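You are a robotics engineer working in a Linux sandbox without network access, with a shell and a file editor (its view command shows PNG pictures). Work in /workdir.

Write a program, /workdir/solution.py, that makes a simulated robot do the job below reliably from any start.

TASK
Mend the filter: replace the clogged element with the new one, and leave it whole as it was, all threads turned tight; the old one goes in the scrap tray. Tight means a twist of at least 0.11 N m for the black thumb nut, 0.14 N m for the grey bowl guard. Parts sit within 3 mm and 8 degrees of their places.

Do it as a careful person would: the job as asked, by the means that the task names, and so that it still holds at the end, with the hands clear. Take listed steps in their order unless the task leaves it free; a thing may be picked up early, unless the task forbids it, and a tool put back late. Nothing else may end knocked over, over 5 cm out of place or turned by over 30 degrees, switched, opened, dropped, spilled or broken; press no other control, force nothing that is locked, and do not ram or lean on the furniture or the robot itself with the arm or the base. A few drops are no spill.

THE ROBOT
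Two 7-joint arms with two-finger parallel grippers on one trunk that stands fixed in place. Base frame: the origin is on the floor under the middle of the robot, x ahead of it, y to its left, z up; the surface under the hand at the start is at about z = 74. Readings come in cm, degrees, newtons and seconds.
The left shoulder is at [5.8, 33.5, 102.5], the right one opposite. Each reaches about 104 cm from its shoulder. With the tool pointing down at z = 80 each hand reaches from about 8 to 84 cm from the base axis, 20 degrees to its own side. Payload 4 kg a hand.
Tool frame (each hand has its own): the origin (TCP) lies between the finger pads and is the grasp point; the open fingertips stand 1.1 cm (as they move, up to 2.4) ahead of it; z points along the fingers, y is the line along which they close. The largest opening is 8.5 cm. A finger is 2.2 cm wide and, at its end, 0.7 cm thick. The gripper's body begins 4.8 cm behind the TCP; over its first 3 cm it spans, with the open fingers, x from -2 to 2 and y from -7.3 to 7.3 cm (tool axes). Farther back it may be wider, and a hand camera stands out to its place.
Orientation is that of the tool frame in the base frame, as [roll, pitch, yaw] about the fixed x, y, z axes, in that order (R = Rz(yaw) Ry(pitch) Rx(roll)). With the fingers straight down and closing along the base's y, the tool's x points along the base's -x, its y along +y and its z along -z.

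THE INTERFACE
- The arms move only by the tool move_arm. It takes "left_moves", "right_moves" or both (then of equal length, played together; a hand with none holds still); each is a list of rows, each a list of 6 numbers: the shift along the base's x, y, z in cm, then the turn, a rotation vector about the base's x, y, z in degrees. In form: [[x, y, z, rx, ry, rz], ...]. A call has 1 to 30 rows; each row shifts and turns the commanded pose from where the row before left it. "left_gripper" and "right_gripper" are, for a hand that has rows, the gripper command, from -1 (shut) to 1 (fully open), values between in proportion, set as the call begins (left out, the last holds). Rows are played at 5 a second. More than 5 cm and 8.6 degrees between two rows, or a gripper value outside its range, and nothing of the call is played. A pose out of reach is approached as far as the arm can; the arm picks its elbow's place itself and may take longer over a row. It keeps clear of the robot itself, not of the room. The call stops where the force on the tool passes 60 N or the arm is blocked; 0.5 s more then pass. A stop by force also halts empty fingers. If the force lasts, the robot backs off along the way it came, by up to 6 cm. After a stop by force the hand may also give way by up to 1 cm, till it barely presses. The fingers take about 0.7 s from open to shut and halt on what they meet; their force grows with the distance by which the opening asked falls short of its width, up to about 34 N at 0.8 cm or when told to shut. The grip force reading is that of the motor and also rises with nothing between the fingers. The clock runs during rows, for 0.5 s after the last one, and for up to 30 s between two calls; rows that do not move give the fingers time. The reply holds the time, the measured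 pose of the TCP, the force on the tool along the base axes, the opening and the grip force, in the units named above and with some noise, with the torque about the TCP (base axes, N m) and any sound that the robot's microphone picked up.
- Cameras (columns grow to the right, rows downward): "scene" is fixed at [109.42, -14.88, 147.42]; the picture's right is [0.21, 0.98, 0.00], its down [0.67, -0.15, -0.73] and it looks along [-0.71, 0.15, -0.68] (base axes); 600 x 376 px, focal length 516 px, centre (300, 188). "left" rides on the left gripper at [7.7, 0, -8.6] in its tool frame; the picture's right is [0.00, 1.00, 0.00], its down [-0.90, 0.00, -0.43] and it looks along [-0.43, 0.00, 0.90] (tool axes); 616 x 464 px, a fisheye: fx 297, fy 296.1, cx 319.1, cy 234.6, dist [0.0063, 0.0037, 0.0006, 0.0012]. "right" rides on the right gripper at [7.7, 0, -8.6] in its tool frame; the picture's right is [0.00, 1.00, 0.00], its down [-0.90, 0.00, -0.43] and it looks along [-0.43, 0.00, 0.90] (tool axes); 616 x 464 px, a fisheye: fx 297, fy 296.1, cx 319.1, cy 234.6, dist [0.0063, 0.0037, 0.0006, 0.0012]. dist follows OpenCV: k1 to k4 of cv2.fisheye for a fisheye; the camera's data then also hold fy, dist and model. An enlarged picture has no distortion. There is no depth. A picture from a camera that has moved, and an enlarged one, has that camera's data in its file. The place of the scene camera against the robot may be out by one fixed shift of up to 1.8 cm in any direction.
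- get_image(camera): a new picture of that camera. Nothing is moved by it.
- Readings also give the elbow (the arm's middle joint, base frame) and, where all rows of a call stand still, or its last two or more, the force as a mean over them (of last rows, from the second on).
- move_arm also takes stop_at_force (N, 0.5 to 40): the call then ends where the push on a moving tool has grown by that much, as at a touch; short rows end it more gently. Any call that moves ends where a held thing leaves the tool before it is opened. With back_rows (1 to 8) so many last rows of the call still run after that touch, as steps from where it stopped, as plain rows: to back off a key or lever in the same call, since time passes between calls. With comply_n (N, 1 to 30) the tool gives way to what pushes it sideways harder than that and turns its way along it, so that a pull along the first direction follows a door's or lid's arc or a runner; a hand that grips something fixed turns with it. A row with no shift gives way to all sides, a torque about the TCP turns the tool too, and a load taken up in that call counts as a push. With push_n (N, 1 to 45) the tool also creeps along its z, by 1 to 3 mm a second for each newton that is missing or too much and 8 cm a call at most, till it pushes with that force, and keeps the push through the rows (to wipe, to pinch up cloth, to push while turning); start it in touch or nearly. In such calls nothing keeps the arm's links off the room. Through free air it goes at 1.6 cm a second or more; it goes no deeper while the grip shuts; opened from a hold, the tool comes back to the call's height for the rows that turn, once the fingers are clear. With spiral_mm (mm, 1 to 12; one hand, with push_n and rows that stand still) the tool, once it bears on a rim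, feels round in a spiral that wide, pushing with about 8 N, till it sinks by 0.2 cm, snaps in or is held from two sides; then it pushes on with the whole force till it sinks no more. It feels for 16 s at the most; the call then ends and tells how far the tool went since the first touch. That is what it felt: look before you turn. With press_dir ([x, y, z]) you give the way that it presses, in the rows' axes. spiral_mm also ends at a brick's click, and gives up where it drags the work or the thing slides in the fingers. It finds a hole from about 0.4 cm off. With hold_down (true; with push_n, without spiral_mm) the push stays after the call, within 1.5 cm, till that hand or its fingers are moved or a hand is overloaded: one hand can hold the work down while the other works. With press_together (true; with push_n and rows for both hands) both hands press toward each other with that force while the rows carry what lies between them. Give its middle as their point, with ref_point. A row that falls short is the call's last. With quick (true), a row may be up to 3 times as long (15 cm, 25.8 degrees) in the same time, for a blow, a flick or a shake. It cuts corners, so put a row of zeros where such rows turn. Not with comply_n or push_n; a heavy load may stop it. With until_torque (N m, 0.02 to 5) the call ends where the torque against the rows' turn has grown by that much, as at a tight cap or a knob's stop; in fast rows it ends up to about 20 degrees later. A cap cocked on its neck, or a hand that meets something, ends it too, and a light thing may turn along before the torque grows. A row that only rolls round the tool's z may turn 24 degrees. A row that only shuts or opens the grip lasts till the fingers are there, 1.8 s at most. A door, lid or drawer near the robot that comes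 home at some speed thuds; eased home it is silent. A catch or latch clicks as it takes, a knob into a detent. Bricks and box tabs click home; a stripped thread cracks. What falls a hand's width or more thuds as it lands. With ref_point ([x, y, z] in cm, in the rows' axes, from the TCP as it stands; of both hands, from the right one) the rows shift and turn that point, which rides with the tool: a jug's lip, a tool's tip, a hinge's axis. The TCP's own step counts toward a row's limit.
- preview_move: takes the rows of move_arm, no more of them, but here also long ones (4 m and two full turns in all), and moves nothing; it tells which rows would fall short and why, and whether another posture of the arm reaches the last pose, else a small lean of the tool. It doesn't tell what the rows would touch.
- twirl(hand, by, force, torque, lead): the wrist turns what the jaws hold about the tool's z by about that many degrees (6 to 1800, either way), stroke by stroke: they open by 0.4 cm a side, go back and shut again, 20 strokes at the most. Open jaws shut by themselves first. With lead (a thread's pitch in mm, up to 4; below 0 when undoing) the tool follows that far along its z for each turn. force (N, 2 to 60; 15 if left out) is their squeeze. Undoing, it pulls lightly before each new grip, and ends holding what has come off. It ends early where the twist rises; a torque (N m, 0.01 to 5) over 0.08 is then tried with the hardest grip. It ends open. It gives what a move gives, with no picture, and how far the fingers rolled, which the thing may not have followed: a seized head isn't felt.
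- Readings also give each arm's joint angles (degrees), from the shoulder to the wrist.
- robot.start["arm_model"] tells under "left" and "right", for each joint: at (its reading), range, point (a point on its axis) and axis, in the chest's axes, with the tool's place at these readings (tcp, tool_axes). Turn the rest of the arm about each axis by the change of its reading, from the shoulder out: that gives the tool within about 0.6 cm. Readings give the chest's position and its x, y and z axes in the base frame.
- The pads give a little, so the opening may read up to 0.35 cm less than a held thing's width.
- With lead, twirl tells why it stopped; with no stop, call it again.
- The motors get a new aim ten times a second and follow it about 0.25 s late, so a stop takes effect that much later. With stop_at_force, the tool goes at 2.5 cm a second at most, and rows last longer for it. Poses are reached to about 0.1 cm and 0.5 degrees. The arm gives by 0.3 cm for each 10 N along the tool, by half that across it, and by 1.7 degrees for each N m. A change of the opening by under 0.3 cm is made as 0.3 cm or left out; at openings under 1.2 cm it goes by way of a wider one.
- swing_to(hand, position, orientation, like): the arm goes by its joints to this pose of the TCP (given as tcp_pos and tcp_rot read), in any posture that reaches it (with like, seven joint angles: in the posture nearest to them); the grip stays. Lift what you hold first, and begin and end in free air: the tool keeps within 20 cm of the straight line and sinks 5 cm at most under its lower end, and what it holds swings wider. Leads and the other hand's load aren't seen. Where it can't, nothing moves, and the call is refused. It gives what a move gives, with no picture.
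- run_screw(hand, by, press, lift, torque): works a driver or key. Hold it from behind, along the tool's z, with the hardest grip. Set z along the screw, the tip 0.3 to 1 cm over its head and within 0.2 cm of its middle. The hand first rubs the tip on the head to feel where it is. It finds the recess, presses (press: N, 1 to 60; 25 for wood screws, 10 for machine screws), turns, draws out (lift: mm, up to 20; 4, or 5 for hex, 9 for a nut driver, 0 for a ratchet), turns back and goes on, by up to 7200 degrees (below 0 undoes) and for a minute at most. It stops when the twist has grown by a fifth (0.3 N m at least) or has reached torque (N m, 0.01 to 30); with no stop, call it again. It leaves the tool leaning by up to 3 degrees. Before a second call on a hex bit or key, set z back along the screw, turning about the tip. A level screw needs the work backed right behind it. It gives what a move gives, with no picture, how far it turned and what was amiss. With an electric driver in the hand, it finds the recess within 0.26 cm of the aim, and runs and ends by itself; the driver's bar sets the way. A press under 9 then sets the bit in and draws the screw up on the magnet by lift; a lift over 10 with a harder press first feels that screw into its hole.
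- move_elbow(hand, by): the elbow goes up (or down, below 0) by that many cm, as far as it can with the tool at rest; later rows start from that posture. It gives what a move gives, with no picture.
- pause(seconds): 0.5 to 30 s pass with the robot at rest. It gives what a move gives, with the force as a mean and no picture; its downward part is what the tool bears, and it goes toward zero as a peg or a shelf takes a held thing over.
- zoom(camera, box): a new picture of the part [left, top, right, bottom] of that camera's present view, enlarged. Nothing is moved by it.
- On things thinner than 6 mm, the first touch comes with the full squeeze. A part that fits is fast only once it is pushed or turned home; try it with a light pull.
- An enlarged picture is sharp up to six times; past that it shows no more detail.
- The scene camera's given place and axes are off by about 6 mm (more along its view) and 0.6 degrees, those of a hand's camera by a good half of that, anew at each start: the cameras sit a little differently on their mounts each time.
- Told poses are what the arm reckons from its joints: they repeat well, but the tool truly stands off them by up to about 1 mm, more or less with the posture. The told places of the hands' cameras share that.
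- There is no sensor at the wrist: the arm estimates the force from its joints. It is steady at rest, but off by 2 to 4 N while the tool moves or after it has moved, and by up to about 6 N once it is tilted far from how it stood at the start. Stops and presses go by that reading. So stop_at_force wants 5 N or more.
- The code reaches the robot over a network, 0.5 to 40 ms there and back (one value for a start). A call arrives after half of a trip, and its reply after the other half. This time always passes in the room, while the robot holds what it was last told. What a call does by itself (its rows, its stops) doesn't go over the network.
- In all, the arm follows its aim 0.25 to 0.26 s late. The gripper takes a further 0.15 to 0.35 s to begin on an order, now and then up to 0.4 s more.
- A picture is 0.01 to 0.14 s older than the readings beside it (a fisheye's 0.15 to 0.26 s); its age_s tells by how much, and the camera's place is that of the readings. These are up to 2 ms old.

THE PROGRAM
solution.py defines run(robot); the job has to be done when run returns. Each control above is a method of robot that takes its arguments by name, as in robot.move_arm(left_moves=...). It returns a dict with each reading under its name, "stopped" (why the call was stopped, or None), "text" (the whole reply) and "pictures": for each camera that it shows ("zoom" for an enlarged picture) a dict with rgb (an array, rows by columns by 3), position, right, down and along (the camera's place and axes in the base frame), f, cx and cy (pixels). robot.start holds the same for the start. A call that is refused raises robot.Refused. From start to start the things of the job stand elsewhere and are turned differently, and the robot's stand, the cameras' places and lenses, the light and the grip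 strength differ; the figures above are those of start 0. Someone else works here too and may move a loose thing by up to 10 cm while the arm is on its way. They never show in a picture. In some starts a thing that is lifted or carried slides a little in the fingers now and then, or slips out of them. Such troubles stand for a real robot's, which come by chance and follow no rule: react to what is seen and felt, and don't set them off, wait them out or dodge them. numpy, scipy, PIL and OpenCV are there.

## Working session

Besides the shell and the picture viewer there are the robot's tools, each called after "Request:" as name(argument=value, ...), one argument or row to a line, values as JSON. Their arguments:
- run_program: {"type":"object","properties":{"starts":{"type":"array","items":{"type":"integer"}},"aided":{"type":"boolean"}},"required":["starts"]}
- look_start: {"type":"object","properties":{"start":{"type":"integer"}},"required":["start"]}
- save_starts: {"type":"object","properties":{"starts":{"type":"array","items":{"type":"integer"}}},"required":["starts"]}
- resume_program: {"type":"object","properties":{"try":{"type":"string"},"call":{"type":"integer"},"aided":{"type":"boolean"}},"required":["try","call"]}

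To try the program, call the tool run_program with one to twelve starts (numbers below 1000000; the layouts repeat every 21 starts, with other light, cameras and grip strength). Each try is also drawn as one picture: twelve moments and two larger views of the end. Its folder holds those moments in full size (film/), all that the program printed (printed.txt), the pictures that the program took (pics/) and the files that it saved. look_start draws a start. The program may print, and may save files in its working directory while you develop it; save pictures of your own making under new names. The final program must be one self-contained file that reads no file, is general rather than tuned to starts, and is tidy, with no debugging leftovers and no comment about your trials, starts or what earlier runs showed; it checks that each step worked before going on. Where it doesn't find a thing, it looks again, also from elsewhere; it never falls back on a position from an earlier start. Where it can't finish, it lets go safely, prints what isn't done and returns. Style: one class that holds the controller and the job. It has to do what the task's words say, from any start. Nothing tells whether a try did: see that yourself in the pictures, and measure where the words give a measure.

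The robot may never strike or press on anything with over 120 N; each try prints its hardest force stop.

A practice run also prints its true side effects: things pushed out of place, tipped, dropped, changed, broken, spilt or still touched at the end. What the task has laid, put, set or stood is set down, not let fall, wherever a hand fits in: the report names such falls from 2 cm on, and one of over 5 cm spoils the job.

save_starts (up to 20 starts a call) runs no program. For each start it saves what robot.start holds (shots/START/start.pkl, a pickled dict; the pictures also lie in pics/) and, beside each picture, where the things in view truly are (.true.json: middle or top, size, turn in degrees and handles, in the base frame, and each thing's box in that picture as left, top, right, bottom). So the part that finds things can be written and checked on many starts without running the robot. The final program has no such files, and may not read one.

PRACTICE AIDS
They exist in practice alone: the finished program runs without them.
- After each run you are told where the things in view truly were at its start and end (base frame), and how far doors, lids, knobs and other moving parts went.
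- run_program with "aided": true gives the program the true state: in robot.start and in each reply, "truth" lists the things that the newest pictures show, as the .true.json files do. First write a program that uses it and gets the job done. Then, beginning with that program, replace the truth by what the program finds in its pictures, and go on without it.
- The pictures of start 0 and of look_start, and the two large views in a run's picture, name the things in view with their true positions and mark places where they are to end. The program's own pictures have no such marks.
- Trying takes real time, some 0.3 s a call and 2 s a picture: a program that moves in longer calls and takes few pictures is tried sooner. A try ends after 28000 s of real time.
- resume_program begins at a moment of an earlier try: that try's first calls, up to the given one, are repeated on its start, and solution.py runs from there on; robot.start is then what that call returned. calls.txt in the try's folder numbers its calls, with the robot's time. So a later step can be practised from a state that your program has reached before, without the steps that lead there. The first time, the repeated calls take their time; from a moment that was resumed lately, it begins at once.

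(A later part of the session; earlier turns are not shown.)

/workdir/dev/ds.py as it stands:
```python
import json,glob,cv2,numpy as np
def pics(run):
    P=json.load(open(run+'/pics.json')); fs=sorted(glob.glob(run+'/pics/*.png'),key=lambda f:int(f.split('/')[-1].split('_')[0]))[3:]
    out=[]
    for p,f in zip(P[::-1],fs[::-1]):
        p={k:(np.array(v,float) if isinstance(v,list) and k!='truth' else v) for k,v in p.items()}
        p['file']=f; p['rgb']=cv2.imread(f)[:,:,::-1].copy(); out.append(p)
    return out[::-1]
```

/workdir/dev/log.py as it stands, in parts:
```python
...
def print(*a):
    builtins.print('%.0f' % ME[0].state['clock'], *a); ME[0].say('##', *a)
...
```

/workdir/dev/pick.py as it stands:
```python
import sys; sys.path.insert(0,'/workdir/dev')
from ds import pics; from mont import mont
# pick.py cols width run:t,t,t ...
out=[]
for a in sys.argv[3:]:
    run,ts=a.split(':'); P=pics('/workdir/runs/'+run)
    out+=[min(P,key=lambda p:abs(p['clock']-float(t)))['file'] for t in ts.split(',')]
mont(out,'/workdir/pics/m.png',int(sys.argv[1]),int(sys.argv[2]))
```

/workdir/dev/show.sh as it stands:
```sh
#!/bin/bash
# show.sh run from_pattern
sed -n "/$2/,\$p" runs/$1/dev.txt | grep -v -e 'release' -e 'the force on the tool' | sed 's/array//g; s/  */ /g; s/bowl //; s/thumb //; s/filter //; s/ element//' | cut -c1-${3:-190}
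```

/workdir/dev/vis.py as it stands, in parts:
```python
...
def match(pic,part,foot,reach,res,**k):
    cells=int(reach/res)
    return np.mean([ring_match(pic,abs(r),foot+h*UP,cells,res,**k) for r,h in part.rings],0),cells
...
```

Request:
run_program(
  starts=[110,38,39,40,44,45,46,47,48,49,50,51],
  aided=true,
)

```text
start 110: the program ran to its end; ended at 610 s after 379 calls; force stops 0; side effects: filter baffle on the floor; picture: runs/028_start110/film.png
truly, at the start (base frame, cm): new element middle [65.5, -23.0, 75.6], turned -77.0 degrees; clear filter cover middle [65.8, -7.8, 83.0], turned -45.0 degrees; grey bowl guard middle [65.8, -7.8, 82.7], turned -45.0 degrees; clogged element middle [65.8, -7.8, 81.4], turned -45.0 degrees; scrap tray top [53.0, 9.2, 74.4], turned -45.0 degrees; scrap tray middle [53.0, 9.2, 75.4], turned -45.0 degrees
truly, at the end (base frame, cm): new element middle [65.5, -23.0, 75.6], turned -77.0 degrees; clear filter cover middle [54.5, -19.4, 78.4], turned -42.0 degrees; black thumb nut middle [62.2, 2.2, 74.6], turned -38.0 degrees; grey bowl guard middle [52.7, -7.8, 77.9], turned -28.0 degrees; clogged element middle [65.8, -7.7, 81.4], turned -44.0 degrees; scrap tray top [53.0, 9.2, 74.4], turned -45.0 degrees; leaflet middle [82.1, 9.6, 87.3], turned -42.0 degrees; scrap tray middle [53.0, 9.2, 75.4], turned -45.0 degrees
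243 Trying to take off the baffle: dropped on purpose.
318 Trying to take off the baffle: it was not found.
397 Trying to take off the baffle: it was not found.
429 Trying to take off the baffle: lost.
458 Trying to take off the baffle: lost.
488 Trying to take off the baffle: lost.
516 Trying to take off the baffle: lost.
546 Trying to take off the baffle: lost.
577 Trying to take off the baffle: lost.
608 Trying to take off the baffle: lost.
610 Not done: take off the baffle, scrap the clogged element, fit the new element, fit the baffle, fit the thumb nut, fit the filter cover, fit the bowl guard.

start 38: the program ran to its end; ended at 777 s after 541 calls; force stops 0; side effects: filter clogged was dropped, not set down; picture: runs/028_start38/film.png
truly, at the start (base frame, cm): new element middle [68.7, -8.4, 75.6], turned 23.0 degrees; clear filter cover middle [65.8, -14.9, 83.0], turned -45.0 degrees; grey bowl guard middle [65.8, -14.9, 82.7], turned -45.0 degrees; clogged element middle [65.8, -14.9, 81.4], turned -45.0 degrees; scrap tray top [62.3, -26.4, 74.4], turned 137.0 degrees; leaflet middle [82.4, 1.0, 87.3], turned -41.0 degrees; scrap tray middle [62.3, -26.4, 75.4], turned 137.0 degrees
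truly, at the end (base frame, cm): new element middle [68.7, -8.4, 75.6], turned 23.0 degrees; blue baffle middle [45.4, -18.0, 74.4], turned -39.0 degrees; clear filter cover middle [60.3, -0.5, 78.4], turned -41.0 degrees; black thumb nut middle [72.3, -31.9, 74.6], turned 61.0 degrees; grey bowl guard middle [53.7, -10.0, 77.9], turned -134.0 degrees; clogged element middle [62.4, -17.9, 76.0], turned -121.0 degrees; scrap tray top [62.3, -26.4, 74.4], turned 137.0 degrees; scrap tray middle [62.3, -26.4, 75.4], turned 137.0 degrees; leaflet middle [82.4, 1.0, 87.3], turned -41.0 degrees
90 Trying to take off the bowl guard: it did not come to rest where it should.
133 Trying to take off the filter cover: dropped on purpose.
277 Trying to take off the thumb nut: dropped on purpose.
404 Trying to take off the baffle: dropped on purpose.
452 Trying to scrap the clogged element: dropped on purpose.
496 Trying to scrap the clogged element: the fingers met something.
515 Trying to scrap the clogged element: the fingers met something.
600 Trying to scrap the clogged element: it was not found.
621 Trying to scrap the clogged element: the fingers met something.
639 Trying to scrap the clogged element: the fingers met something.
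668 Trying to scrap the clogged element: the fingers met something.
682 Trying to scrap the clogged element: the hand cannot get at it.
700 Trying to scrap the clogged element: the fingers met something.
776 Trying to scrap the clogged element: the hand cannot get at it.
777 Not done: scrap the clogged element, fit the new element, fit the baffle, fit the thumb nut, fit the filter cover, fit the bowl guard.

start 39: the program ran to its end; ended at 732 s after 474 calls; force stops 0; side effects: none; picture: runs/028_start39/film.png
truly, at the start (base frame, cm): new element middle [69.9, -14.3, 75.6], turned 30.0 degrees; blue baffle middle [58.7, -0.7, 83.4], turned -45.0 degrees; clear filter cover middle [58.7, -0.7, 83.0], turned -45.0 degrees; grey bowl guard middle [58.7, -0.7, 82.7], turned -45.0 degrees; clogged element middle [58.7, -0.7, 81.4], turned -45.0 degrees; scrap tray top [46.0, 16.3, 74.4], turned -45.0 degrees; scrap tray middle [46.0, 16.3, 75.4], turned -45.0 degrees; leaflet middle [71.0, 16.7, 87.3], turned -46.0 degrees
truly, at the end (base frame, cm): new element middle [58.6, -0.7, 81.4], turned -14.0 degrees; blue baffle middle [58.6, -0.7, 83.4], turned -44.0 degrees; clear filter cover middle [58.7, -0.7, 83.0], turned -46.0 degrees; black thumb nut middle [58.7, -0.7, 84.5], turned -41.0 degrees; grey bowl guard middle [58.7, -0.7, 82.7], turned -21.0 degrees; clogged element middle [46.0, 16.3, 76.0], turned 127.0 degrees; scrap tray top [46.1, 16.9, 74.4], turned -43.0 degrees; leaflet middle [71.0, 16.7, 87.3], turned -46.0 degrees; scrap tray middle [46.1, 16.9, 75.4], turned -43.0 degrees
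256 Trying to scrap the clogged element: dropped on purpose.
340 Trying to fit the new element: dropped on purpose.
408 Trying to fit the new element: it is no longer where it was seen.
460 Trying to fit the baffle: dropped on purpose.
664 Trying to fit the bowl guard: dropped on purpose.
732 Done: the new element is in, the threads are tight, the old element is in the tray.

start 40: the program ran to its end; ended at 745 s after 494 calls; force stops 0; side effects: none; picture: runs/028_start40/film.png
truly, at the start (base frame, cm): new element middle [49.0, 4.6, 75.6], turned -49.0 degrees; blue baffle middle [57.0, -4.0, 83.4], turned 0.0 degrees; clear filter cover middle [57.0, -4.0, 83.0], turned 0.0 degrees; grey bowl guard middle [57.0, -4.0, 82.7], turned 0.0 degrees; clogged element middle [57.0, -4.0, 81.4], turned 0.0 degrees; scrap tray top [36.0, -1.0, 74.4], turned 0.0 degrees; leaflet middle [52.6, 20.4, 87.3], turned 3.0 degrees; scrap tray middle [36.0, -1.0, 75.4], turned 0.0 degrees; black transformer middle [54.7, 50.1, 85.6], turned 90.0 degrees
truly, at the end (base frame, cm): new element middle [57.1, -4.0, 81.4], turned -49.0 degrees; blue baffle middle [57.0, -4.0, 83.4], turned -4.0 degrees; clear filter cover middle [57.0, -3.9, 83.0], turned -1.0 degrees; black thumb nut middle [57.0, -4.0, 84.5], turned 29.0 degrees; grey bowl guard middle [57.0, -4.0, 82.7], turned 19.0 degrees; clogged element middle [35.8, -1.0, 76.0], turned -10.0 degrees; scrap tray top [36.0, -1.0, 74.4], turned 0.0 degrees; leaflet middle [52.6, 20.4, 87.3], turned 3.0 degrees; scrap tray middle [36.0, -1.0, 75.4], turned 0.0 degrees
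241 Trying to take off the baffle: dropped on purpose.
291 Trying to scrap the clogged element: dropped on purpose.
355 Trying to fit the baffle: dropped on purpose.
411 Trying to fit the thumb nut: dropped on purpose.
592 Trying to fit the filter cover: dropped on purpose.
639 Trying to fit the bowl guard: dropped on purpose.
745 Done: the new element is in, the threads are tight, the old element is in the tray.

start 44: the program ran to its end; ended at 629 s after 381 calls; force stops 0; side effects: none; picture: runs/028_start44/film.png
truly, at the start (base frame, cm): new element middle [56.9, 3.4, 75.6], turned 85.0 degrees; blue baffle middle [57.0, -4.0, 83.4], turned 0.0 degrees; clear filter cover middle [57.0, -4.0, 83.0], turned 0.0 degrees; grey bowl guard middle [57.0, -4.0, 82.7], turned 0.0 degrees; clogged element middle [57.0, -4.0, 81.4], turned 0.0 degrees; scrap tray top [36.0, -1.0, 74.4], turned 0.0 degrees; leaflet middle [50.5, 19.6, 87.3], turned 3.0 degrees; black transformer middle [54.7, 50.1, 85.6], turned 90.0 degrees; scrap tray middle [36.0, -1.0, 75.4], turned 0.0 degrees
truly, at the end (base frame, cm): new element middle [57.0, -4.0, 81.4], turned 85.0 degrees; blue baffle middle [57.0, -4.0, 83.4], turned -8.0 degrees; clear filter cover middle [57.0, -4.0, 83.0], turned -1.0 degrees; black thumb nut middle [57.0, -4.0, 84.5], turned 31.0 degrees; grey bowl guard middle [57.0, -4.0, 82.7], turned 23.0 degrees; clogged element middle [35.7, -0.9, 76.0], turned -13.0 degrees; scrap tray top [36.0, -1.0, 74.4], turned 0.0 degrees; leaflet middle [50.5, 19.6, 87.3], turned 3.0 degrees; scrap tray middle [36.0, -1.0, 75.4], turned 0.0 degrees
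257 Trying to scrap the clogged element: dropped on purpose.
563 Trying to fit the bowl guard: dropped on purpose.
629 Done: the new element is in, the threads are tight, the old element is in the tray.

start 45: the program ran to its end; ended at 955 s after 607 calls; force stops 0; side effects: none; picture: runs/028_start45/film.png
truly, at the start (base frame, cm): new element middle [57.4, -10.5, 75.6], turned -70.0 degrees; clear filter cover middle [62.2, 2.8, 83.0], turned -45.0 degrees; grey bowl guard middle [62.2, 2.8, 82.7], turned -45.0 degrees; clogged element middle [62.2, 2.8, 81.4], turned -45.0 degrees; scrap tray top [49.5, 19.8, 74.4], turned -45.0 degrees; scrap tray middle [49.5, 19.8, 75.4], turned -45.0 degrees; leaflet middle [79.8, 17.6, 87.3], turned -39.0 degrees
truly, at the end (base frame, cm): new element middle [62.2, 2.8, 81.4], turned -74.0 degrees; clear filter cover middle [62.2, 2.8, 83.0], turned -49.0 degrees; black thumb nut middle [62.2, 2.8, 84.5], turned -26.0 degrees; grey bowl guard middle [62.2, 2.8, 82.7], turned -21.0 degrees; clogged element middle [49.3, 20.0, 76.0], turned 130.0 degrees; scrap tray top [49.5, 19.8, 74.4], turned -45.0 degrees; leaflet middle [79.8, 17.6, 87.3], turned -39.0 degrees; scrap tray middle [49.5, 19.8, 75.4], turned -45.0 degrees
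224 Trying to take off the thumb nut: dropped on purpose.
266 Trying to take off the baffle: dropped on purpose.
334 Trying to scrap the clogged element: dropped on purpose.
416 Trying to scrap the clogged element: it was not found.
476 Trying to fit the new element: dropped on purpose.
524 Trying to fit the thumb nut: dropped on purpose.
709 Trying to fit the filter cover: dropped on purpose.
760 Trying to fit the bowl guard: dropped on purpose.
883 Trying to fit the bowl guard: it was not found.
954 Done: the new element is in, the threads are tight, the old element is in the tray.

start 46: the program ran to its end; ended at 676 s after 477 calls; force stops 0; side effects: none; picture: runs/028_start46/film.png
truly, at the start (base frame, cm): new element middle [64.2, -13.4, 75.6], turned -10.0 degrees; clear filter cover middle [58.7, -0.7, 83.0], turned -45.0 degrees; grey bowl guard middle [58.7, -0.7, 82.7], turned -45.0 degrees; clogged element middle [58.7, -0.7, 81.4], turned -45.0 degrees; scrap tray top [46.0, 16.3, 74.4], turned -45.0 degrees; scrap tray middle [46.0, 16.3, 75.4], turned -45.0 degrees; leaflet middle [72.9, 16.1, 87.3], turned -47.0 degrees
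truly, at the end (base frame, cm): 
95 Trying to take off the filter cover: dropped on purpose.
345 Trying to scrap the clogged element: dropped on purpose.
391 Trying to fit the new element: dropped on purpose.
556 Trying to fit the baffle: dropped on purpose.
595 Trying to fit the baffle: it is no longer where it was seen.
605 Trying to fit the baffle: it is no longer where it was seen.
614 Trying to fit the baffle: it is no longer where it was seen.
624 Trying to fit the baffle: it is no longer where it was seen.
633 Trying to fit the baffle: it is no longer where it was seen.
643 Trying to fit the baffle: it is no longer where it was seen.
653 Trying to fit the baffle: it is no longer where it was seen.
662 Trying to fit the baffle: it is no longer where it was seen.
672 Trying to fit the baffle: it is no longer where it was seen.
676 Not done: fit the baffle, fit the thumb nut, fit the filter cover, fit the bowl guard.

start 47: the program ran to its end; ended at 1323 s after 834 calls; force stops 0; side effects: filter guard on the floor; picture: runs/028_start47/film.png
truly, at the start (base frame, cm): new element middle [65.5, -23.0, 75.6], turned -77.0 degrees; clear filter cover middle [65.8, -7.8, 83.0], turned -45.0 degrees; grey bowl guard middle [65.8, -7.8, 82.7], turned -45.0 degrees; clogged element middle [65.8, -7.8, 81.4], turned -45.0 degrees; scrap tray top [53.0, 9.2, 74.4], turned -45.0 degrees; scrap tray middle [53.0, 9.2, 75.4], turned -45.0 degrees
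truly, at the end (base frame, cm): new element middle [65.7, -7.8, 81.4], turned -74.0 degrees; blue baffle middle [65.8, -7.8, 83.4], turned 72.0 degrees; clear filter cover middle [65.7, -7.5, 84.0], turned 125.0 degrees; black thumb nut middle [65.8, -7.8, 84.5], turned 144.0 degrees; grey bowl guard middle [-66.4, -51.7, 3.9], turned 93.0 degrees; clogged element middle [53.0, 9.2, 76.0], turned -39.0 degrees; scrap tray top [53.0, 9.2, 74.4], turned -45.0 degrees; leaflet middle [82.1, 9.6, 87.3], turned -42.0 degrees; scrap tray middle [53.0, 9.2, 75.4], turned -45.0 degrees
102 Trying to take off the bowl guard: it slipped out of the fingers.
146 Trying to take off the filter cover: dropped on purpose.
360 Trying to take off the thumb nut: dropped on purpose.
428 Trying to scrap the clogged element: dropped on purpose.
476 Trying to scrap the clogged element: it is not between the fingers.
580 Trying to scrap the clogged element: it was not found.
631 Trying to fit the new element: dropped on purpose.
858 Trying to fit the thumb nut: it does not get tight, as when it is upside down.
1044 Trying to fit the filter cover: dropped on purpose.
1065 Trying to fit the bowl guard: dropped on purpose.
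1178 Trying to fit the bowl guard: it was not found.
1291 Trying to fit the bowl guard: it was not found.
1296 Trying to fit the bowl guard: lost.
1301 Trying to fit the bowl guard: lost.
1305 Trying to fit the bowl guard: lost.
1309 Trying to fit the bowl guard: lost.
1313 Trying to fit the bowl guard: lost.
1317 Trying to fit the bowl guard: lost.
1321 Trying to fit the bowl guard: lost.
1323 Not done: fit the bowl guard.

start 48: the program ran to its end; ended at 722 s after 408 calls; force stops 0; side effects: none; picture: runs/028_start48/film.png
truly, at the start (base frame, cm): new element middle [75.6, -6.5, 75.6], turned 138.0 degrees; clear filter cover middle [62.2, -4.2, 83.0], turned -45.0 degrees; grey bowl guard middle [62.2, -4.2, 82.7], turned -45.0 degrees; clogged element middle [62.2, -4.2, 81.4], turned -45.0 degrees; scrap tray top [60.0, -17.3, 74.4], turned 63.0 degrees; leaflet middle [79.8, 8.9, 87.3], turned -45.0 degrees; scrap tray middle [60.0, -17.3, 75.4], turned 63.0 degrees
truly, at the end (base frame, cm): new element middle [62.3, -4.2, 81.4], turned 138.0 degrees; clear filter cover middle [62.3, -4.2, 83.0], turned -38.0 degrees; black thumb nut middle [62.2, -4.2, 84.5], turned -11.0 degrees; grey bowl guard middle [62.2, -4.2, 82.7], turned -24.0 degrees; clogged element middle [59.8, -17.2, 76.0], turned -25.0 degrees; scrap tray top [60.0, -17.3, 74.4], turned 64.0 degrees; scrap tray middle [60.0, -17.3, 75.4], turned 64.0 degrees; leaflet middle [79.8, 8.9, 87.3], turned -45.0 degrees
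270 Trying to scrap the clogged element: dropped on purpose.
350 Trying to fit the baffle: dropped on purpose.
617 Trying to fit the bowl guard: dropped on purpose.
722 Done: the new element is in, the threads are tight, the old element is in the tray.

start 49: the program ran to its end; ended at 1129 s after 709 calls; force stops 0; side effects: none; picture: runs/028_start49/film.png
truly, at the start (base frame, cm): new element middle [84.7, -9.5, 75.6], turned 119.0 degrees; blue baffle middle [65.8, -0.7, 83.4], turned -45.0 degrees; clear filter cover middle [65.8, -0.7, 83.0], turned -45.0 degrees; grey bowl guard middle [65.8, -0.7, 82.7], turned -45.0 degrees; clogged element middle [65.8, -0.7, 81.4], turned -45.0 degrees; scrap tray top [53.0, 16.3, 74.4], turned -45.0 degrees; scrap tray middle [53.0, 16.3, 75.4], turned -45.0 degrees; leaflet middle [82.2, 13.5, 87.3], turned -46.0 degrees
truly, at the end (base frame, cm): new element middle [65.7, -0.7, 81.4], turned 120.0 degrees; blue baffle middle [65.8, -0.7, 83.4], turned -12.0 degrees; clear filter cover middle [65.7, -0.7, 83.0], turned 20.0 degrees; black thumb nut middle [65.8, -0.7, 84.5], turned -22.0 degrees; grey bowl guard middle [65.8, -0.7, 82.7], turned -28.0 degrees; clogged element middle [50.8, 15.7, 76.0], turned -134.0 degrees; scrap tray top [53.1, 14.3, 74.4], turned -46.0 degrees; leaflet middle [82.2, 13.5, 87.3], turned -46.0 degrees; scrap tray middle [53.1, 14.3, 75.4], turned -46.0 degrees
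119 Trying to take off the filter cover: dropped on purpose.
275 Trying to take off the thumb nut: dropped on purpose.
336 Trying to scrap the clogged element: dropped on purpose.
407 Trying to fit the baffle: dropped on purpose.
460 Trying to fit the thumb nut: dropped on purpose.
671 Trying to fit the bowl guard: dropped on purpose.
835 Trying to fit the bowl guard: it was not found.
886 Trying to fit the bowl guard: it is not between the fingers.
922 Trying to fit the bowl guard: the fingers met something.
937 Trying to fit the bowl guard: the fingers met something.
1128 Done: the new element is in, the threads are tight, the old element is in the tray.

start 50: the program ran to its end; ended at 619 s after 352 calls; force stops 0; side effects: none; picture: runs/028_start50/film.png
truly, at the start (base frame, cm): new element middle [76.0, -9.7, 75.6], turned -39.0 degrees; clear filter cover middle [65.8, -7.8, 83.0], turned -45.0 degrees; grey bowl guard middle [65.8, -7.8, 82.7], turned -45.0 degrees; clogged element middle [65.8, -7.8, 81.4], turned -45.0 degrees; scrap tray top [53.0, 9.2, 74.4], turned -45.0 degrees; scrap tray middle [53.0, 9.2, 75.4], turned -45.0 degrees; leaflet middle [80.6, 12.4, 87.3], turned -44.0 degrees
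truly, at the end (base frame, cm): new element middle [65.8, -7.8, 81.4], turned -39.0 degrees; clear filter cover middle [65.8, -7.8, 83.0], turned -45.0 degrees; black thumb nut middle [65.8, -7.8, 84.5], turned -41.0 degrees; grey bowl guard middle [65.8, -7.8, 82.7], turned -20.0 degrees; clogged element middle [52.9, 9.0, 76.0], turned -102.0 degrees; scrap tray top [53.0, 9.2, 74.4], turned -45.0 degrees; leaflet middle [80.6, 12.4, 87.3], turned -44.0 degrees; scrap tray middle [53.0, 9.2, 75.4], turned -45.0 degrees
320 Trying to fit the baffle: dropped on purpose.
547 Trying to fit the bowl guard: dropped on purpose.
619 Done: the new element is in, the threads are tight, the old element is in the tray.

start 51: the program ran to its end; ended at 393 s after 294 calls; force stops 0; side effects: none; picture: runs/028_start51/film.png
truly, at the start (base frame, cm): new element middle [65.4, -7.2, 75.6], turned -145.0 degrees; clear filter cover middle [62.0, 1.0, 83.0], turned 0.0 degrees; black thumb nut middle [62.0, 1.0, 84.5], turned 0.0 degrees; grey bowl guard middle [62.0, 1.0, 82.7], turned 0.0 degrees; clogged element middle [62.0, 1.0, 81.4], turned 0.0 degrees; scrap tray top [41.0, 4.0, 74.4], turned 0.0 degrees; leaflet middle [59.1, 21.2, 87.3], turned 0.0 degrees; scrap tray middle [41.0, 4.0, 75.4], turned 0.0 degrees; black transformer middle [59.7, 55.1, 85.6], turned 90.0 degrees
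truly, at the end (base frame, cm): new element middle [65.4, -7.2, 75.6], turned -145.0 degrees; blue baffle middle [62.0, 1.0, 83.4], turned 0.0 degrees; clear filter cover middle [61.8, 0.9, 84.1], turned 4.0 degrees; black thumb nut middle [62.0, 1.0, 84.5], turned 0.0 degrees; grey bowl guard middle [52.4, -7.9, 77.9], turned 10.0 degrees; clogged element middle [62.0, 1.0, 81.4], turned 0.0 degrees; scrap tray top [41.0, 4.0, 74.4], turned 0.0 degrees; leaflet middle [59.1, 21.2, 87.3], turned 0.0 degrees; scrap tray middle [41.0, 4.0, 75.4], turned 0.0 degrees
94 Trying to take off the filter cover: dropped on purpose.
228 Trying to take off the filter cover: it was not found.
360 Trying to take off the filter cover: it was not found.
366 Trying to take off the filter cover: lost.
371 Trying to take off the filter cover: lost.
375 Trying to take off the filter cover: lost.
379 Trying to take off the filter cover: lost.
383 Trying to take off the filter cover: lost.
388 Trying to take off the filter cover: lost.
392 Trying to take off the filter cover: lost.
393 Not done: take off the filter cover, take off the thumb nut, take off the baffle, scrap the clogged element, fit the new element, fit the baffle, fit the thumb nut, fit the filter cover, fit the bowl guard.
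```

```bash
cd /workdir; grep -h ' calibrate' runs/028*/dev.txt | sed 's/array//g; s/  */ /g' | cut -c1-60; grep -h -B1 ' calibrate' runs/028*/dev.txt | grep stop | cut -c1-80; echo; dev/show.sh 028_start51 "DROP" 170 | head -32; echo; dev/show.sh 028_start46 "DROP baffle" 200 | head -24
```

```text
 28.6 calibrate -> .. (([65.89, -7.94, 74.17]), ([ 8.19, 0.4
 29.0 calibrate -> .. (([ 65.74, -14.93, 74.06]), ([ 7.68, 0
 27.9 calibrate -> .. (([58.7 , -0.73, 74.03]), ([ 7.9 , -0.
 27.9 calibrate -> .. (([57.07, -4.01, 74.08]), ([ 8.08, -0.
 28.0 calibrate -> .. (([56.96, -4.01, 74.03]), ([ 7.77, -0.
 28.5 calibrate -> .. (([62.24, 2.72, 74.01]), ([ 7.92, 0.11
 27.8 calibrate -> .. (([58.68, -0.7 , 74.03]), ([ 8.16, -0.
 28.1 calibrate -> .. (([65.79, -7.73, 74.04]), ([ 7.31, 0.0
 28.3 calibrate -> .. (([62.23, -4.2 , 74.04]), ([ 7.89, -0.
 30.9 calibrate -> .. (([65.74, -0.69, 74.06]), ([ 7.71, 0.3
 28.4 calibrate -> .. (([65.78, -7.82, 74.07]), ([ 8.25, -0.
 27.7 calibrate -> .. (([62.02, 0.99, 74.02]), ([ 7.84, 0.07
  27.6    stop [65.85 -7.91 89.06] [-1.3, 0.5, 6.2] 3.08  
  28.1    stop [ 65.73 -14.92  88.95] [-1.0, 0.6, 6.6] 3.04  
  26.9    stop [58.69 -0.79 88.92] [-3.4, -2.6, 7.5] 3.04  
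  27.0    stop [57.14 -4.08 88.97] [-1.0, -0.4, 6.6] 3.04  
  27.1    stop [57.02 -4.06 88.92] [0.4, -1.7, 6.3] 3.0  
  27.6    stop [62.24  2.69 88.9 ] [-0.2, -0.9, 5.5] 3.01  
  26.8    stop [58.71 -0.74 88.92] [-2.2, -1.2, 6.9] 3.0  
  27.2    stop [65.84 -7.67 88.93] [-2.3, -1.3, 6.7] 3.04  
  27.4    stop [62.25 -4.17 88.93] [-2.5, -2.0, 6.1] 3.05  
  29.9    stop [65.71 -0.73 88.95] [-1.9, -1.1, 6.2] 2.99  
  27.5    stop [65.81 -7.82 88.96] [-1.9, 0.1, 6.1] 2.96  
  26.8    stop [62.    0.97 88.91] [-3.2, -2.5, 6.6] 3.04  

 92.7 !!! DROP cover [-2.65 -1.44 12.48]
 94.4 ## Trying to take off the cover: dropped on purpose.
 98.7 measure cover [62.02 0.99 78.92] -> [61.54 0.27 78.77] 
 98.7 measure cover [62.02 0.99 80.92] -> [61.03 0.7 79.68] 
 98.7 measure cover [62.02 0.99 82.92] -> None 
 98.7 measure cover [62.02 0.99 84.92] -> None 
 98.7 find_on_filter cover -> None 
 101.9 spot cover .. [59.34 -0.45 92.99] -> [62.58 -4.65 74.02] 
 104.8 inspect cover [62.58 -4.65 74.02] -> None (([0.35, 0. ]), [([61.8, 0.9, 84.1], 9, 4.0)]) 
 104.8 spot_lying cover f [59.34 -0.45 92.99] -> [78.09 1.55 76.02] 
 110.7 inspect cover [78.09 1.55 76.02] -> None (([0.23, 0. ]), [([61.8, 0.9, 84.1], 9, 4.0)]) 
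 110.7 spot cover .. [59.34 -0.45 92.99] -> None 
 110.7 spot_lying cover f [59.34 -0.45 92.99] -> [64.09 12.8 76.02] 
 115.4 inspect cover [64.09 12.8 76.02] -> None (([0.49, 0. ]), [([61.8, 0.9, 84.1], 9, 4.0)]) 
 120.9 spot cover .. [59.45 -0.43 92.99] -> None 
 120.9 spot_lying cover f [59.45 -0.43 92.99] -> [73.7 12.32 76.02] 
 127.8 inspect cover [73.7 12.32 76.02] -> None (([0.54, 0. ]), [([61.8, 0.9, 84.1], 9, 4.0)]) 
 127.8 spot cover .. [59.45 -0.43 92.99] -> None 
 127.8 spot_lying cover f [59.45 -0.43 92.99] -> [46.45 8.82 76.02] 
 133.0 inspect cover [46.45 8.82 76.02] -> None (([0.39, 0. ]), [([61.8, 0.9, 84.1], 9, 4.0)]) 
 137.7 spot cover .. [59.4 -0.42 92.87] -> None 
 137.7 spot_lying cover f [59.4 -0.42 92.87] -> [ 61.65 -15.92 76.02] 
 142.1 inspect cover [ 61.65 -15.92 76.02] -> None (([0.32, 0. ]), [([61.8, 0.9, 84.1], 9, 4.0)]) 
 142.1 spot cover .. [59.4 -0.42 92.87] -> None 
 142.1 spot_lying cover f [59.4 -0.42 92.87] -> [74.9 -4.42 76.02] 
 148.1 inspect cover [74.9 -4.42 76.02] -> None (([0.3, 0. ]), [([61.8, 0.9, 84.1], 9, 4.0)]) 
 151.6 spot cover .. [49.58 -0.52 92.89] -> None 
 151.6 spot_lying cover f [49.58 -0.52 92.89] -> [33.58 -1.52 76.02] 
 156.4 inspect cover [33.58 -1.52 76.02] -> None (([0.42, 0. ]), [([61.8, 0.9, 84.1], 9, 4.0)]) 
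 156.4 spot cover .. [49.58 -0.52 92.89] -> None 
 156.4 spot_lying cover f [49.58 -0.52 92.89] -> [37.83 17.23 76.02] 
 161.3 inspect cover [37.83 17.23 76.02] -> None (([0.35, 0. ]), [([61.8, 0.9, 84.1], 9, 4.0)]) 

 554.7 !!! DROP baffle [-0.03 -0.01 12.2 ]
 556.0 ## Trying to fit the baffle: dropped on purpose.
 560.8 measure baffle [58.68 -0.7 83.33] -> None 
 579.7 straighten baffle -> None 
 581.7 measure baffle [58.68 -0.7 83.33] -> None 
 581.7 find_on_baffle -> None 
 584.2 spot baffle .. [58.67 -0.71 93.05] -> [50.03 0.61 74.03] 
 587.1 inspect baffle [50.03 0.61 74.03] -> [50.07 0.64 74.24 0. 0. 1. ] (([0.48, 0.95]), []) 
 587.1 best_posture baffle f .. -> [172.58 7. ] 
 595.3 measure baffle [50.07 0.64 73.79] -> None 
 595.3 ## Trying to fit the baffle: it is no longer where it was seen.
 598.8 find_on_baffle -> None 
 602.0 inspect baffle [50.07 0.64 74.03] -> [50.05 0.56 74.28 0. 0. 1. ] (([0.53, 0.96]), []) 
 602.0 best_posture baffle f .. -> [172.53 7. ] 
 605.0 measure baffle [50.05 0.56 73.83] -> None 
 605.0 ## Trying to fit the baffle: it is no longer where it was seen.
 608.2 find_on_baffle -> None 
 611.6 inspect baffle [50.05 0.56 74.03] -> [50.03 0.55 74.29 0. 0. 1. ] (([0.52, 0.96]), []) 
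 611.6 best_posture baffle f .. -> [172.53 7. ] 
 614.5 measure baffle [50.03 0.55 73.84] -> None 
 614.5 ## Trying to fit the baffle: it is no longer where it was seen.
 617.8 find_on_baffle -> None 
 621.0 inspect baffle [50.03 0.55 74.03] -> [50.05 0.56 74.23 0. 0. 1. ] (([0.52, 0.96]), []) 
 621.0 best_posture baffle f .. -> [172.53 7. ] 
```

```bash
cd /workdir && dev/show.sh 028_start38 "STEP take off the bowl" 170 | head -14; echo; dev/show.sh 028_start38 "DROP clogged" 200 | grep -v -e 'spot' -e cannot| head -60
```

```text
 29.0 === STEP take off the guard
 32.7 measure guard [ 65.74 -14.93 79.12] -> [ 65.76 -14.95 78.76] 
 32.7 find_on_guard -> [ 65.76 -14.94 78.74] ('gap', ([ 0.03, -0.02, -0.08])) 
 83.7 unscrew guard [ 65.76 -14.94 78.74] -> None 
 83.7 take_hold guard [ 65.73 -14.94 79.59] 0 -> None (([ 0.01, -0. , 6.8 ]), 4.75, 29.6) 
 89.0 sink [ 52.74 -14.93 74.06] 141.3 0 3 -> 2.44 [-10 53 -57 91 49 63 82] 
 90.0 sink [ 52.74 -14.93 74.06] 141.3 0 3 -> 2.43 [-10 53 -57 91 48 63 82] 
 90.0 ## Trying to take off the guard: it did not come to rest where it should.
 94.4 sink [53.74 -9.93 74.06] 145.9 0 3 -> 0.01 [ -3 56 -56 84 49 66 83] 
 99.0 find_on_guard -> None 
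 102.3 inspect guard [53.8 -9.91 74.06] -> [53.64 -9.89 77.96 0. 0. 1. ] (([0.27, 0.94]), [([53.7, -9.9, 77.9], 0, -134.0)]) 
 102.3 best_posture guard f .. -> [145.98 0. ] 
 105.0 measure guard [53.64 -9.89 74.06] -> [53.67 -9.9 73.99] 
 112.2 take_hold guard [53.63 -9.87 74.06] 0 -> None (([-0.02, 0. , 6.86]), 4.75, 29.5) 

 450.7 !!! DROP clogged [-1.86 -5.79 9.67]
 452.0 ## Trying to scrap the clogged: dropped on purpose.
 456.5 find_tray .. [ 62.15 -26.46 74.06] -> False [ 62.15 -26.46 74.06] 
 464.1 find_tray .. [ 62.15 -26.46 74.06] -> True [ 62.15 -26.46 74.06] 
 468.1 measure clogged [ 65.74 -14.93 80.16] -> None 
 468.1 measure clogged [ 65.74 -14.93 82.16] -> None 
 468.1 measure clogged [ 65.74 -14.93 84.16] -> None 
 468.1 find_on_clogged -> None 
 471.2 inspect clogged [ 63.88 -20.72 74.06] -> None (([0.57, 0. ]), [([62.4, -17.9, 76.0], 96, -121.0)]) 
 478.0 inspect clogged [57.02 -5.2 75.31] -> None (([0.26, 0. ]), [([62.4, -17.9, 76.0], 96, -121.0)]) 
 486.3 inspect clogged [ 62.19 -17.66 75.31] -> [ 62.27 -17.95 75.31 -0.87 0.5 0. ] (([0.82, 0. ]), [([62.4, -17.9, 76.0], 96, -121.0)]) 
 486.3 best_posture clogged f .. -> [60. 14.] 
 496.4 note_bump -> None 
 496.4 turn_over clogged [ 62.27 -17.95 75.31] [-0.87 0.5 0. ] RAISED RuntimeError('the fingers met something')
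 496.4 ## Trying to scrap the clogged: the fingers met something.
 501.9 find_tray .. [ 62.15 -26.46 74.06] -> True [ 62.25 -26.41 74.06] 
 505.9 measure clogged [ 65.74 -14.93 80.16] -> None 
 505.9 measure clogged [ 65.74 -14.93 82.16] -> None 
 505.9 measure clogged [ 65.74 -14.93 84.16] -> None 
 505.9 find_on_clogged -> None 
 510.1 inspect clogged [ 62.27 -17.95 74.06] -> [ 62.22 -17.89 75.31 -0.88 0.47 0. ] (([0.83, 0. ]), [([62.4, -17.9, 76.0], 96, -121.0)]) 
 510.1 best_posture clogged f .. -> [62. 14.] 
 515.4 note_bump -> None 
 515.4 turn_over clogged [ 62.22 -17.89 75.31] [-0.88 0.47 0. ] RAISED RuntimeError('the fingers met something')
 515.4 ## Trying to scrap the clogged: the fingers met something.
 520.7 find_tray .. [ 62.25 -26.41 74.06] -> True [ 62.25 -26.41 74.06] 
 524.6 measure clogged [ 65.74 -14.93 80.16] -> None 
 524.6 measure clogged [ 65.74 -14.93 82.16] -> None 
 524.6 measure clogged [ 65.74 -14.93 84.16] -> None 
 524.6 find_on_clogged -> None 
 528.7 inspect clogged [ 62.22 -17.89 74.06] -> None (([0.75, 0. ]), [([62.4, -17.9, 76.0], 96, -121.0)]) 
 534.1 inspect clogged [ 71.78 -30.35 74.06] -> None (([0.45, 0. ]), [([62.4, -17.9, 76.0], 96, -121.0)]) 
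 548.4 inspect clogged [75.05 -0.62 75.31] -> None (([0.76, 0. ]), [([62.4, -17.9, 76.0], 96, -121.0)]) 
 572.0 inspect clogged [48.41 -4.35 74.06] -> None (([0.17, 0. ]), [([62.4, -17.9, 76.0], 96, -121.0)]) 
 587.1 inspect clogged [ 64.68 -18.77 75.31] -> None (([0.73, 0. ]), [([62.4, -17.9, 76.0], 96, -121.0)]) 
 591.8 inspect clogged [47.13 -0.62 75.31] -> None (([0.14, 0. ]), [([62.4, -17.9, 76.0], 96, -121.0)]) 
 600.3 ## Trying to scrap the clogged: it was not found.
 605.8 find_tray .. [ 62.25 -26.41 74.06] -> True [ 62.25 -26.41 74.06] 
 609.8 measure clogged [ 65.74 -14.93 80.16] -> None 
 609.8 measure clogged [ 65.74 -14.93 82.16] -> None 
 609.8 measure clogged [ 65.74 -14.93 84.16] -> None 
 609.8 find_on_clogged -> None 
 613.8 inspect clogged [ 62.22 -17.89 74.06] -> [ 62.33 -17.9 75.31 0.86 -0.52 0. ] (([0.77, 0. ]), [([62.4, -17.9, 76.0], 96, -121.0)]) 
 613.8 best_posture clogged f .. -> [59. 14.] 
 620.6 note_bump -> None 
 620.6 turn_over clogged [ 62.33 -17.9 75.31] [ 0.86 -0.52 0. ] RAISED RuntimeError('the fingers met something')
 620.6 ## Trying to scrap the clogged: the fingers met something.
 626.1 find_tray .. [ 62.25 -26.41 74.06] -> True [ 62.25 -26.41 74.06] 
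 630.0 measure clogged [ 65.74 -14.93 80.16] -> None 
 630.0 measure clogged [ 65.74 -14.93 82.16] -> None 
 630.0 measure clogged [ 65.74 -14.93 84.16] -> None 
 630.0 find_on_clogged -> None 
 634.1 inspect clogged [ 62.33 -17.9 74.06] -> [ 62.28 -17.91 75.31 0.87 -0.48 0. ] (([0.81, 0. ]), [([62.4, -17.9, 76.0], 96, -121.0)]) 
 634.1 best_posture clogged f .. -> [61. 14.] 
 639.3 note_bump -> None 
 639.3 turn_over clogged [ 62.28 -17.91 75.31] [ 0.87 -0.48 0. ] RAISED RuntimeError('the fingers met something')
 639.3 ## Trying to scrap the clogged: the fingers met something.
 644.8 find_tray .. [ 62.25 -26.41 74.06] -> True [ 62.25 -26.41 74.06] 
 648.9 measure clogged [ 65.74 -14.93 80.16] -> None 
 648.9 measure clogged [ 65.74 -14.93 82.16] -> None 
```

```bash
cd /workdir && grep -h -B1 note_bump runs/028_start38/dev.txt | grep stop | cut -c1-100; dev/show.sh 028_start47 "STEP fit the filter cover" 170 | head -30; python3 dev/pick.py 3 420 028_start38:486.3,501.9 028_start46:587.1,595.3 028_start47:1049,1070; python3 - <<'E'
import re,glob,numpy as np
G={'nut':[], 'guard':[]}
for f in sorted(glob.glob('runs/02[2-8]*/dev.txt')):
    L=open(f).read().split('\n')
    for i,l in enumerate(L):
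        if ' tighten ' in l and 'None' in l:
            m=[x for x in L[i:i+4] if 'gap' in x]
            if m: G['nut' if 'nut' in l else 'guard'].append(float(re.findall(r'-?\d+\.\d*',m[0])[-1]))
        m=re.match(r' *([\d.]+) sink .*?-> (-?[\d.]+)',l)
        if m and abs(float(m[2]))>0.33 and ' 60 ' not in l: print(f[5:17], l[:90], '|', [x for x in L[:i] if 'take_hold' in x][-1][7:32])
for k in G: print(k,np.sort(G[k]))
E
```

```text
 496.4    stop [ 62.21 -18.18  80.31] [-0.2, 0.3, 2.1] 4.83 the force on the tool changed by as much
 515.4    stop [ 62.46 -18.29  80.23] [-1.4, 1.2, 3.4] 4.98 the force on the tool changed by as much
 620.6    stop [ 62.69 -18.49  80.36] [0.1, 0.2, 1.4] 4.86 the force on the tool changed by as much 
 639.3    stop [ 62.59 -18.48  80.26] [0.4, -0.2, 1.8] 4.9 the force on the tool changed by as much 
 668.0    stop [ 62.1  -18.63  80.13] [-0.6, -0.3, 0.6] 4.83 the force on the tool changed by as muc
 699.6    stop [ 62.03 -18.7   80.12] [0.5, 0.9, 1.3] 4.83 the force on the tool changed by as much 
1023.7 === STEP fit the cover
1023.7 find_on_filter cover -> None 
1028.0 inspect cover [ 54.69 -18.75 74.04] -> [ 54.71 -18.72 78.62 0. 0. 1. ] (([0.33, 0.81]), [([54.7, -18.8, 78.4], 0, 141.0)]) 
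1028.0 best_posture cover f .. -> [61.86 0. ] 
1030.7 measure cover [ 54.71 -18.72 74.22] -> [ 54.77 -18.84 73.88] 
1038.3 take_hold cover [ 54.8 -18.77 74.04] 0 -> None (([0.02, 0. , 6.57]), 3.91, 33.7) 
1042.4 !!! DROP cover [-0.04 -0.01 12.37]
1043.7 ## Trying to fit the cover: dropped on purpose.
1047.4 measure cover [65.79 -7.73 78.94] -> [65.47 -7.29 78.71] 
1047.4 find_on_filter cover -> [65.45 -7.32 78.64] ('gap', ([-0.34, 0.41, 0. ])) 
1047.4 === STEP fit the guard
1047.4 find_on_guard -> None 
1051.6 inspect guard [52.7 -7.75 74.04] -> [52.73 -7.63 77.57 0. 0. 1. ] (([0.31, 0.91]), [([52.7, -7.7, 77.9], 0, 124.0)]) 
1051.6 best_posture guard f .. -> [58.92 0. ] 
1054.4 measure guard [52.73 -7.63 73.67] -> [52.71 -7.74 73.88] 
1059.5 take_hold guard [52.76 -7.66 74.04] 0 -> None (([ 0.02, -0. , 6.82]), 4.77, 32.8) 
1063.1 !!! DROP guard [-5.18 -0.03 14.7 ]
1064.6 ## Trying to fit the guard: dropped on purpose.
1069.3 measure guard [65.79 -7.73 79.1 ] -> None 
1069.3 measure guard [65.79 -7.73 81.1 ] -> None 
1069.3 measure guard [65.79 -7.73 83.1 ] -> None 
1069.3 measure guard [65.79 -7.73 85.1 ] -> None 
1069.3 measure guard [65.79 -7.73 87.1 ] -> None 
1069.3 find_on_guard -> None 
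1073.2 inspect guard [60.6 -7.76 74.04] -> None (([0.56, 0. ]), [([-66.4, -51.7, 3.9], 180, 93.0)]) 
1075.8 spot guard .. [60.56 -7.74 93.03] -> None 
1075.8 spot_lying guard f [60.56 -7.74 93.03] -> [ 60.81 -28.74 76.84] 
1081.2 inspect guard [ 60.81 -28.74 76.84] -> None (([0.11, 0. ]), [([-66.4, -51.7, 3.9], 180, 93.0)]) 
1081.2 spot guard .. [60.56 -7.74 93.03] -> None 
1081.2 spot_lying guard f [60.56 -7.74 93.03] -> [42.06 13.26 76.84] 
023_start37/  360.6 sink [ 57.24 -18.23  73.97] 1.48 0 -> -0.87 [ -2  50 -32  85  30  52 -37]  | take_hold filter cover [6
023_start37/  366.7 sink [42.74 -1.73 73.97] -4.39 0 -> -0.89 [ 20  45 -30  97  29  46 -69]  | take_hold filter cover [6
023_start37/  371.2 sink [40.74  1.77 73.97] 0.18 0 -> -0.88 [ 25  46 -31  95  30  47 -69]  | take_hold filter cover [6
023_start37/  375.7 sink [38.74 -2.23 73.97] -1.58 0 -> -0.96 [ 23  42 -30 104  30  41 -71]  | take_hold filter cover [6
023_start38/  434.7 sink [ 65.75 -14.93  84.52] 44.88 21 -> -0.61 [ -7  44 -31  86  18  35  18]  | take_hold thumb nut [ 81.
023_start40/  495.0 sink [57.07 -4.01 84.6 ] -68.09 0 -> -0.61 [  21   47  -15   69   12   64 -105]  | take_hold thumb nut [59.1
026_start29/  397.2 sink [65.72 -7.85 84.53] 87.0 0 0.9 -> -0.58 [  7  62 -47  50  41  80  45]  | take_hold thumb nut [ 71.
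026_start34/  403.8 sink [65.74 -7.8  84.52] 86.9 0 0.9 -> -0.63 [ 11  59 -33  49  29  77  50]  | take_hold thumb nut [ 71.
026_start43/  387.1 sink [62.24 -4.23 84.57] 76.36 0 0.9 -> -0.6 [ 13  58 -37  55  32  75  32]  | take_hold thumb nut [ 68.
027_start103  500.0 sink [57.01 -4.01 78.62] 77.55 0 0.9 -> 0.5 [31 47  3 70 -3 62 49]  | take_hold filter cover [ 
027_start108  317.6 sink [62.24  2.85 83.04] 167.87 0 0.9 -> 1.51 [ 19  64 -45  41  40  84 119]  | take_hold baffle [41.78 1
028_start38/   89.0 sink [ 52.74 -14.93  74.06] 141.3 0 3 -> 2.44 [-10  53 -57  91  49  63  82]  | take_hold bowl guard [ 65
028_start38/   90.0 sink [ 52.74 -14.93  74.06] 141.3 0 3 -> 2.43 [-10  53 -57  91  48  63  82]  | take_hold bowl guard [ 65
028_start44/  512.0 sink [56.96 -4.01 78.63] 32.49 0 0.9 -> 1.18 [34 46 10 70 -8 63  8]  | take_hold filter cover [ 
028_start47/  679.5 sink [65.79 -7.73 84.54] 107.95 0 0.9 -> -0.59 [ 11  59 -33  49  28  77  71]  | take_hold thumb nut [61.7
028_start48/  539.6 sink [62.23 -4.2  78.64] 68.39 0 0.9 -> 1.43 [29 52  6 56 -5 70 44]  | take_hold filter cover [5
028_start48/  633.4 sink [62.23 -4.2  79.2 ] 63.9 0 0.9 -> 0.54 [28 52  2 56 -2 70 37]  | take_hold bowl guard [62.
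028_start49/  971.2 sink [52.74 -0.69 74.06] -25.0 14 3 -> -0.49 [ 55  52  29  85 -15  40 -52]  | take_hold bowl guard [57.
028_start50/  505.1 sink [65.78 -7.82 78.67] -31.13 0 0.9 -> 0.36 [ 30  56  20  51 -17  74 -45]  | take_hold filter cover [ 
nut [-0.23 -0.18 -0.16 -0.15 -0.13 -0.11 -0.11 -0.1  -0.09 -0.09 -0.08 -0.08
 -0.08 -0.08 -0.07 -0.06 -0.06 -0.06 -0.05 -0.04 -0.03 -0.03 -0.03 -0.03
 -0.01 -0.01 -0.01 -0.  ]
guard [-0.24 -0.12 -0.12 -0.12 -0.11 -0.09 -0.08 -0.07 -0.07 -0.07 -0.04 -0.04
 -0.03 -0.03 -0.03 -0.03 -0.02 -0.02 -0.02  0.    0.01  0.04  0.07]
```

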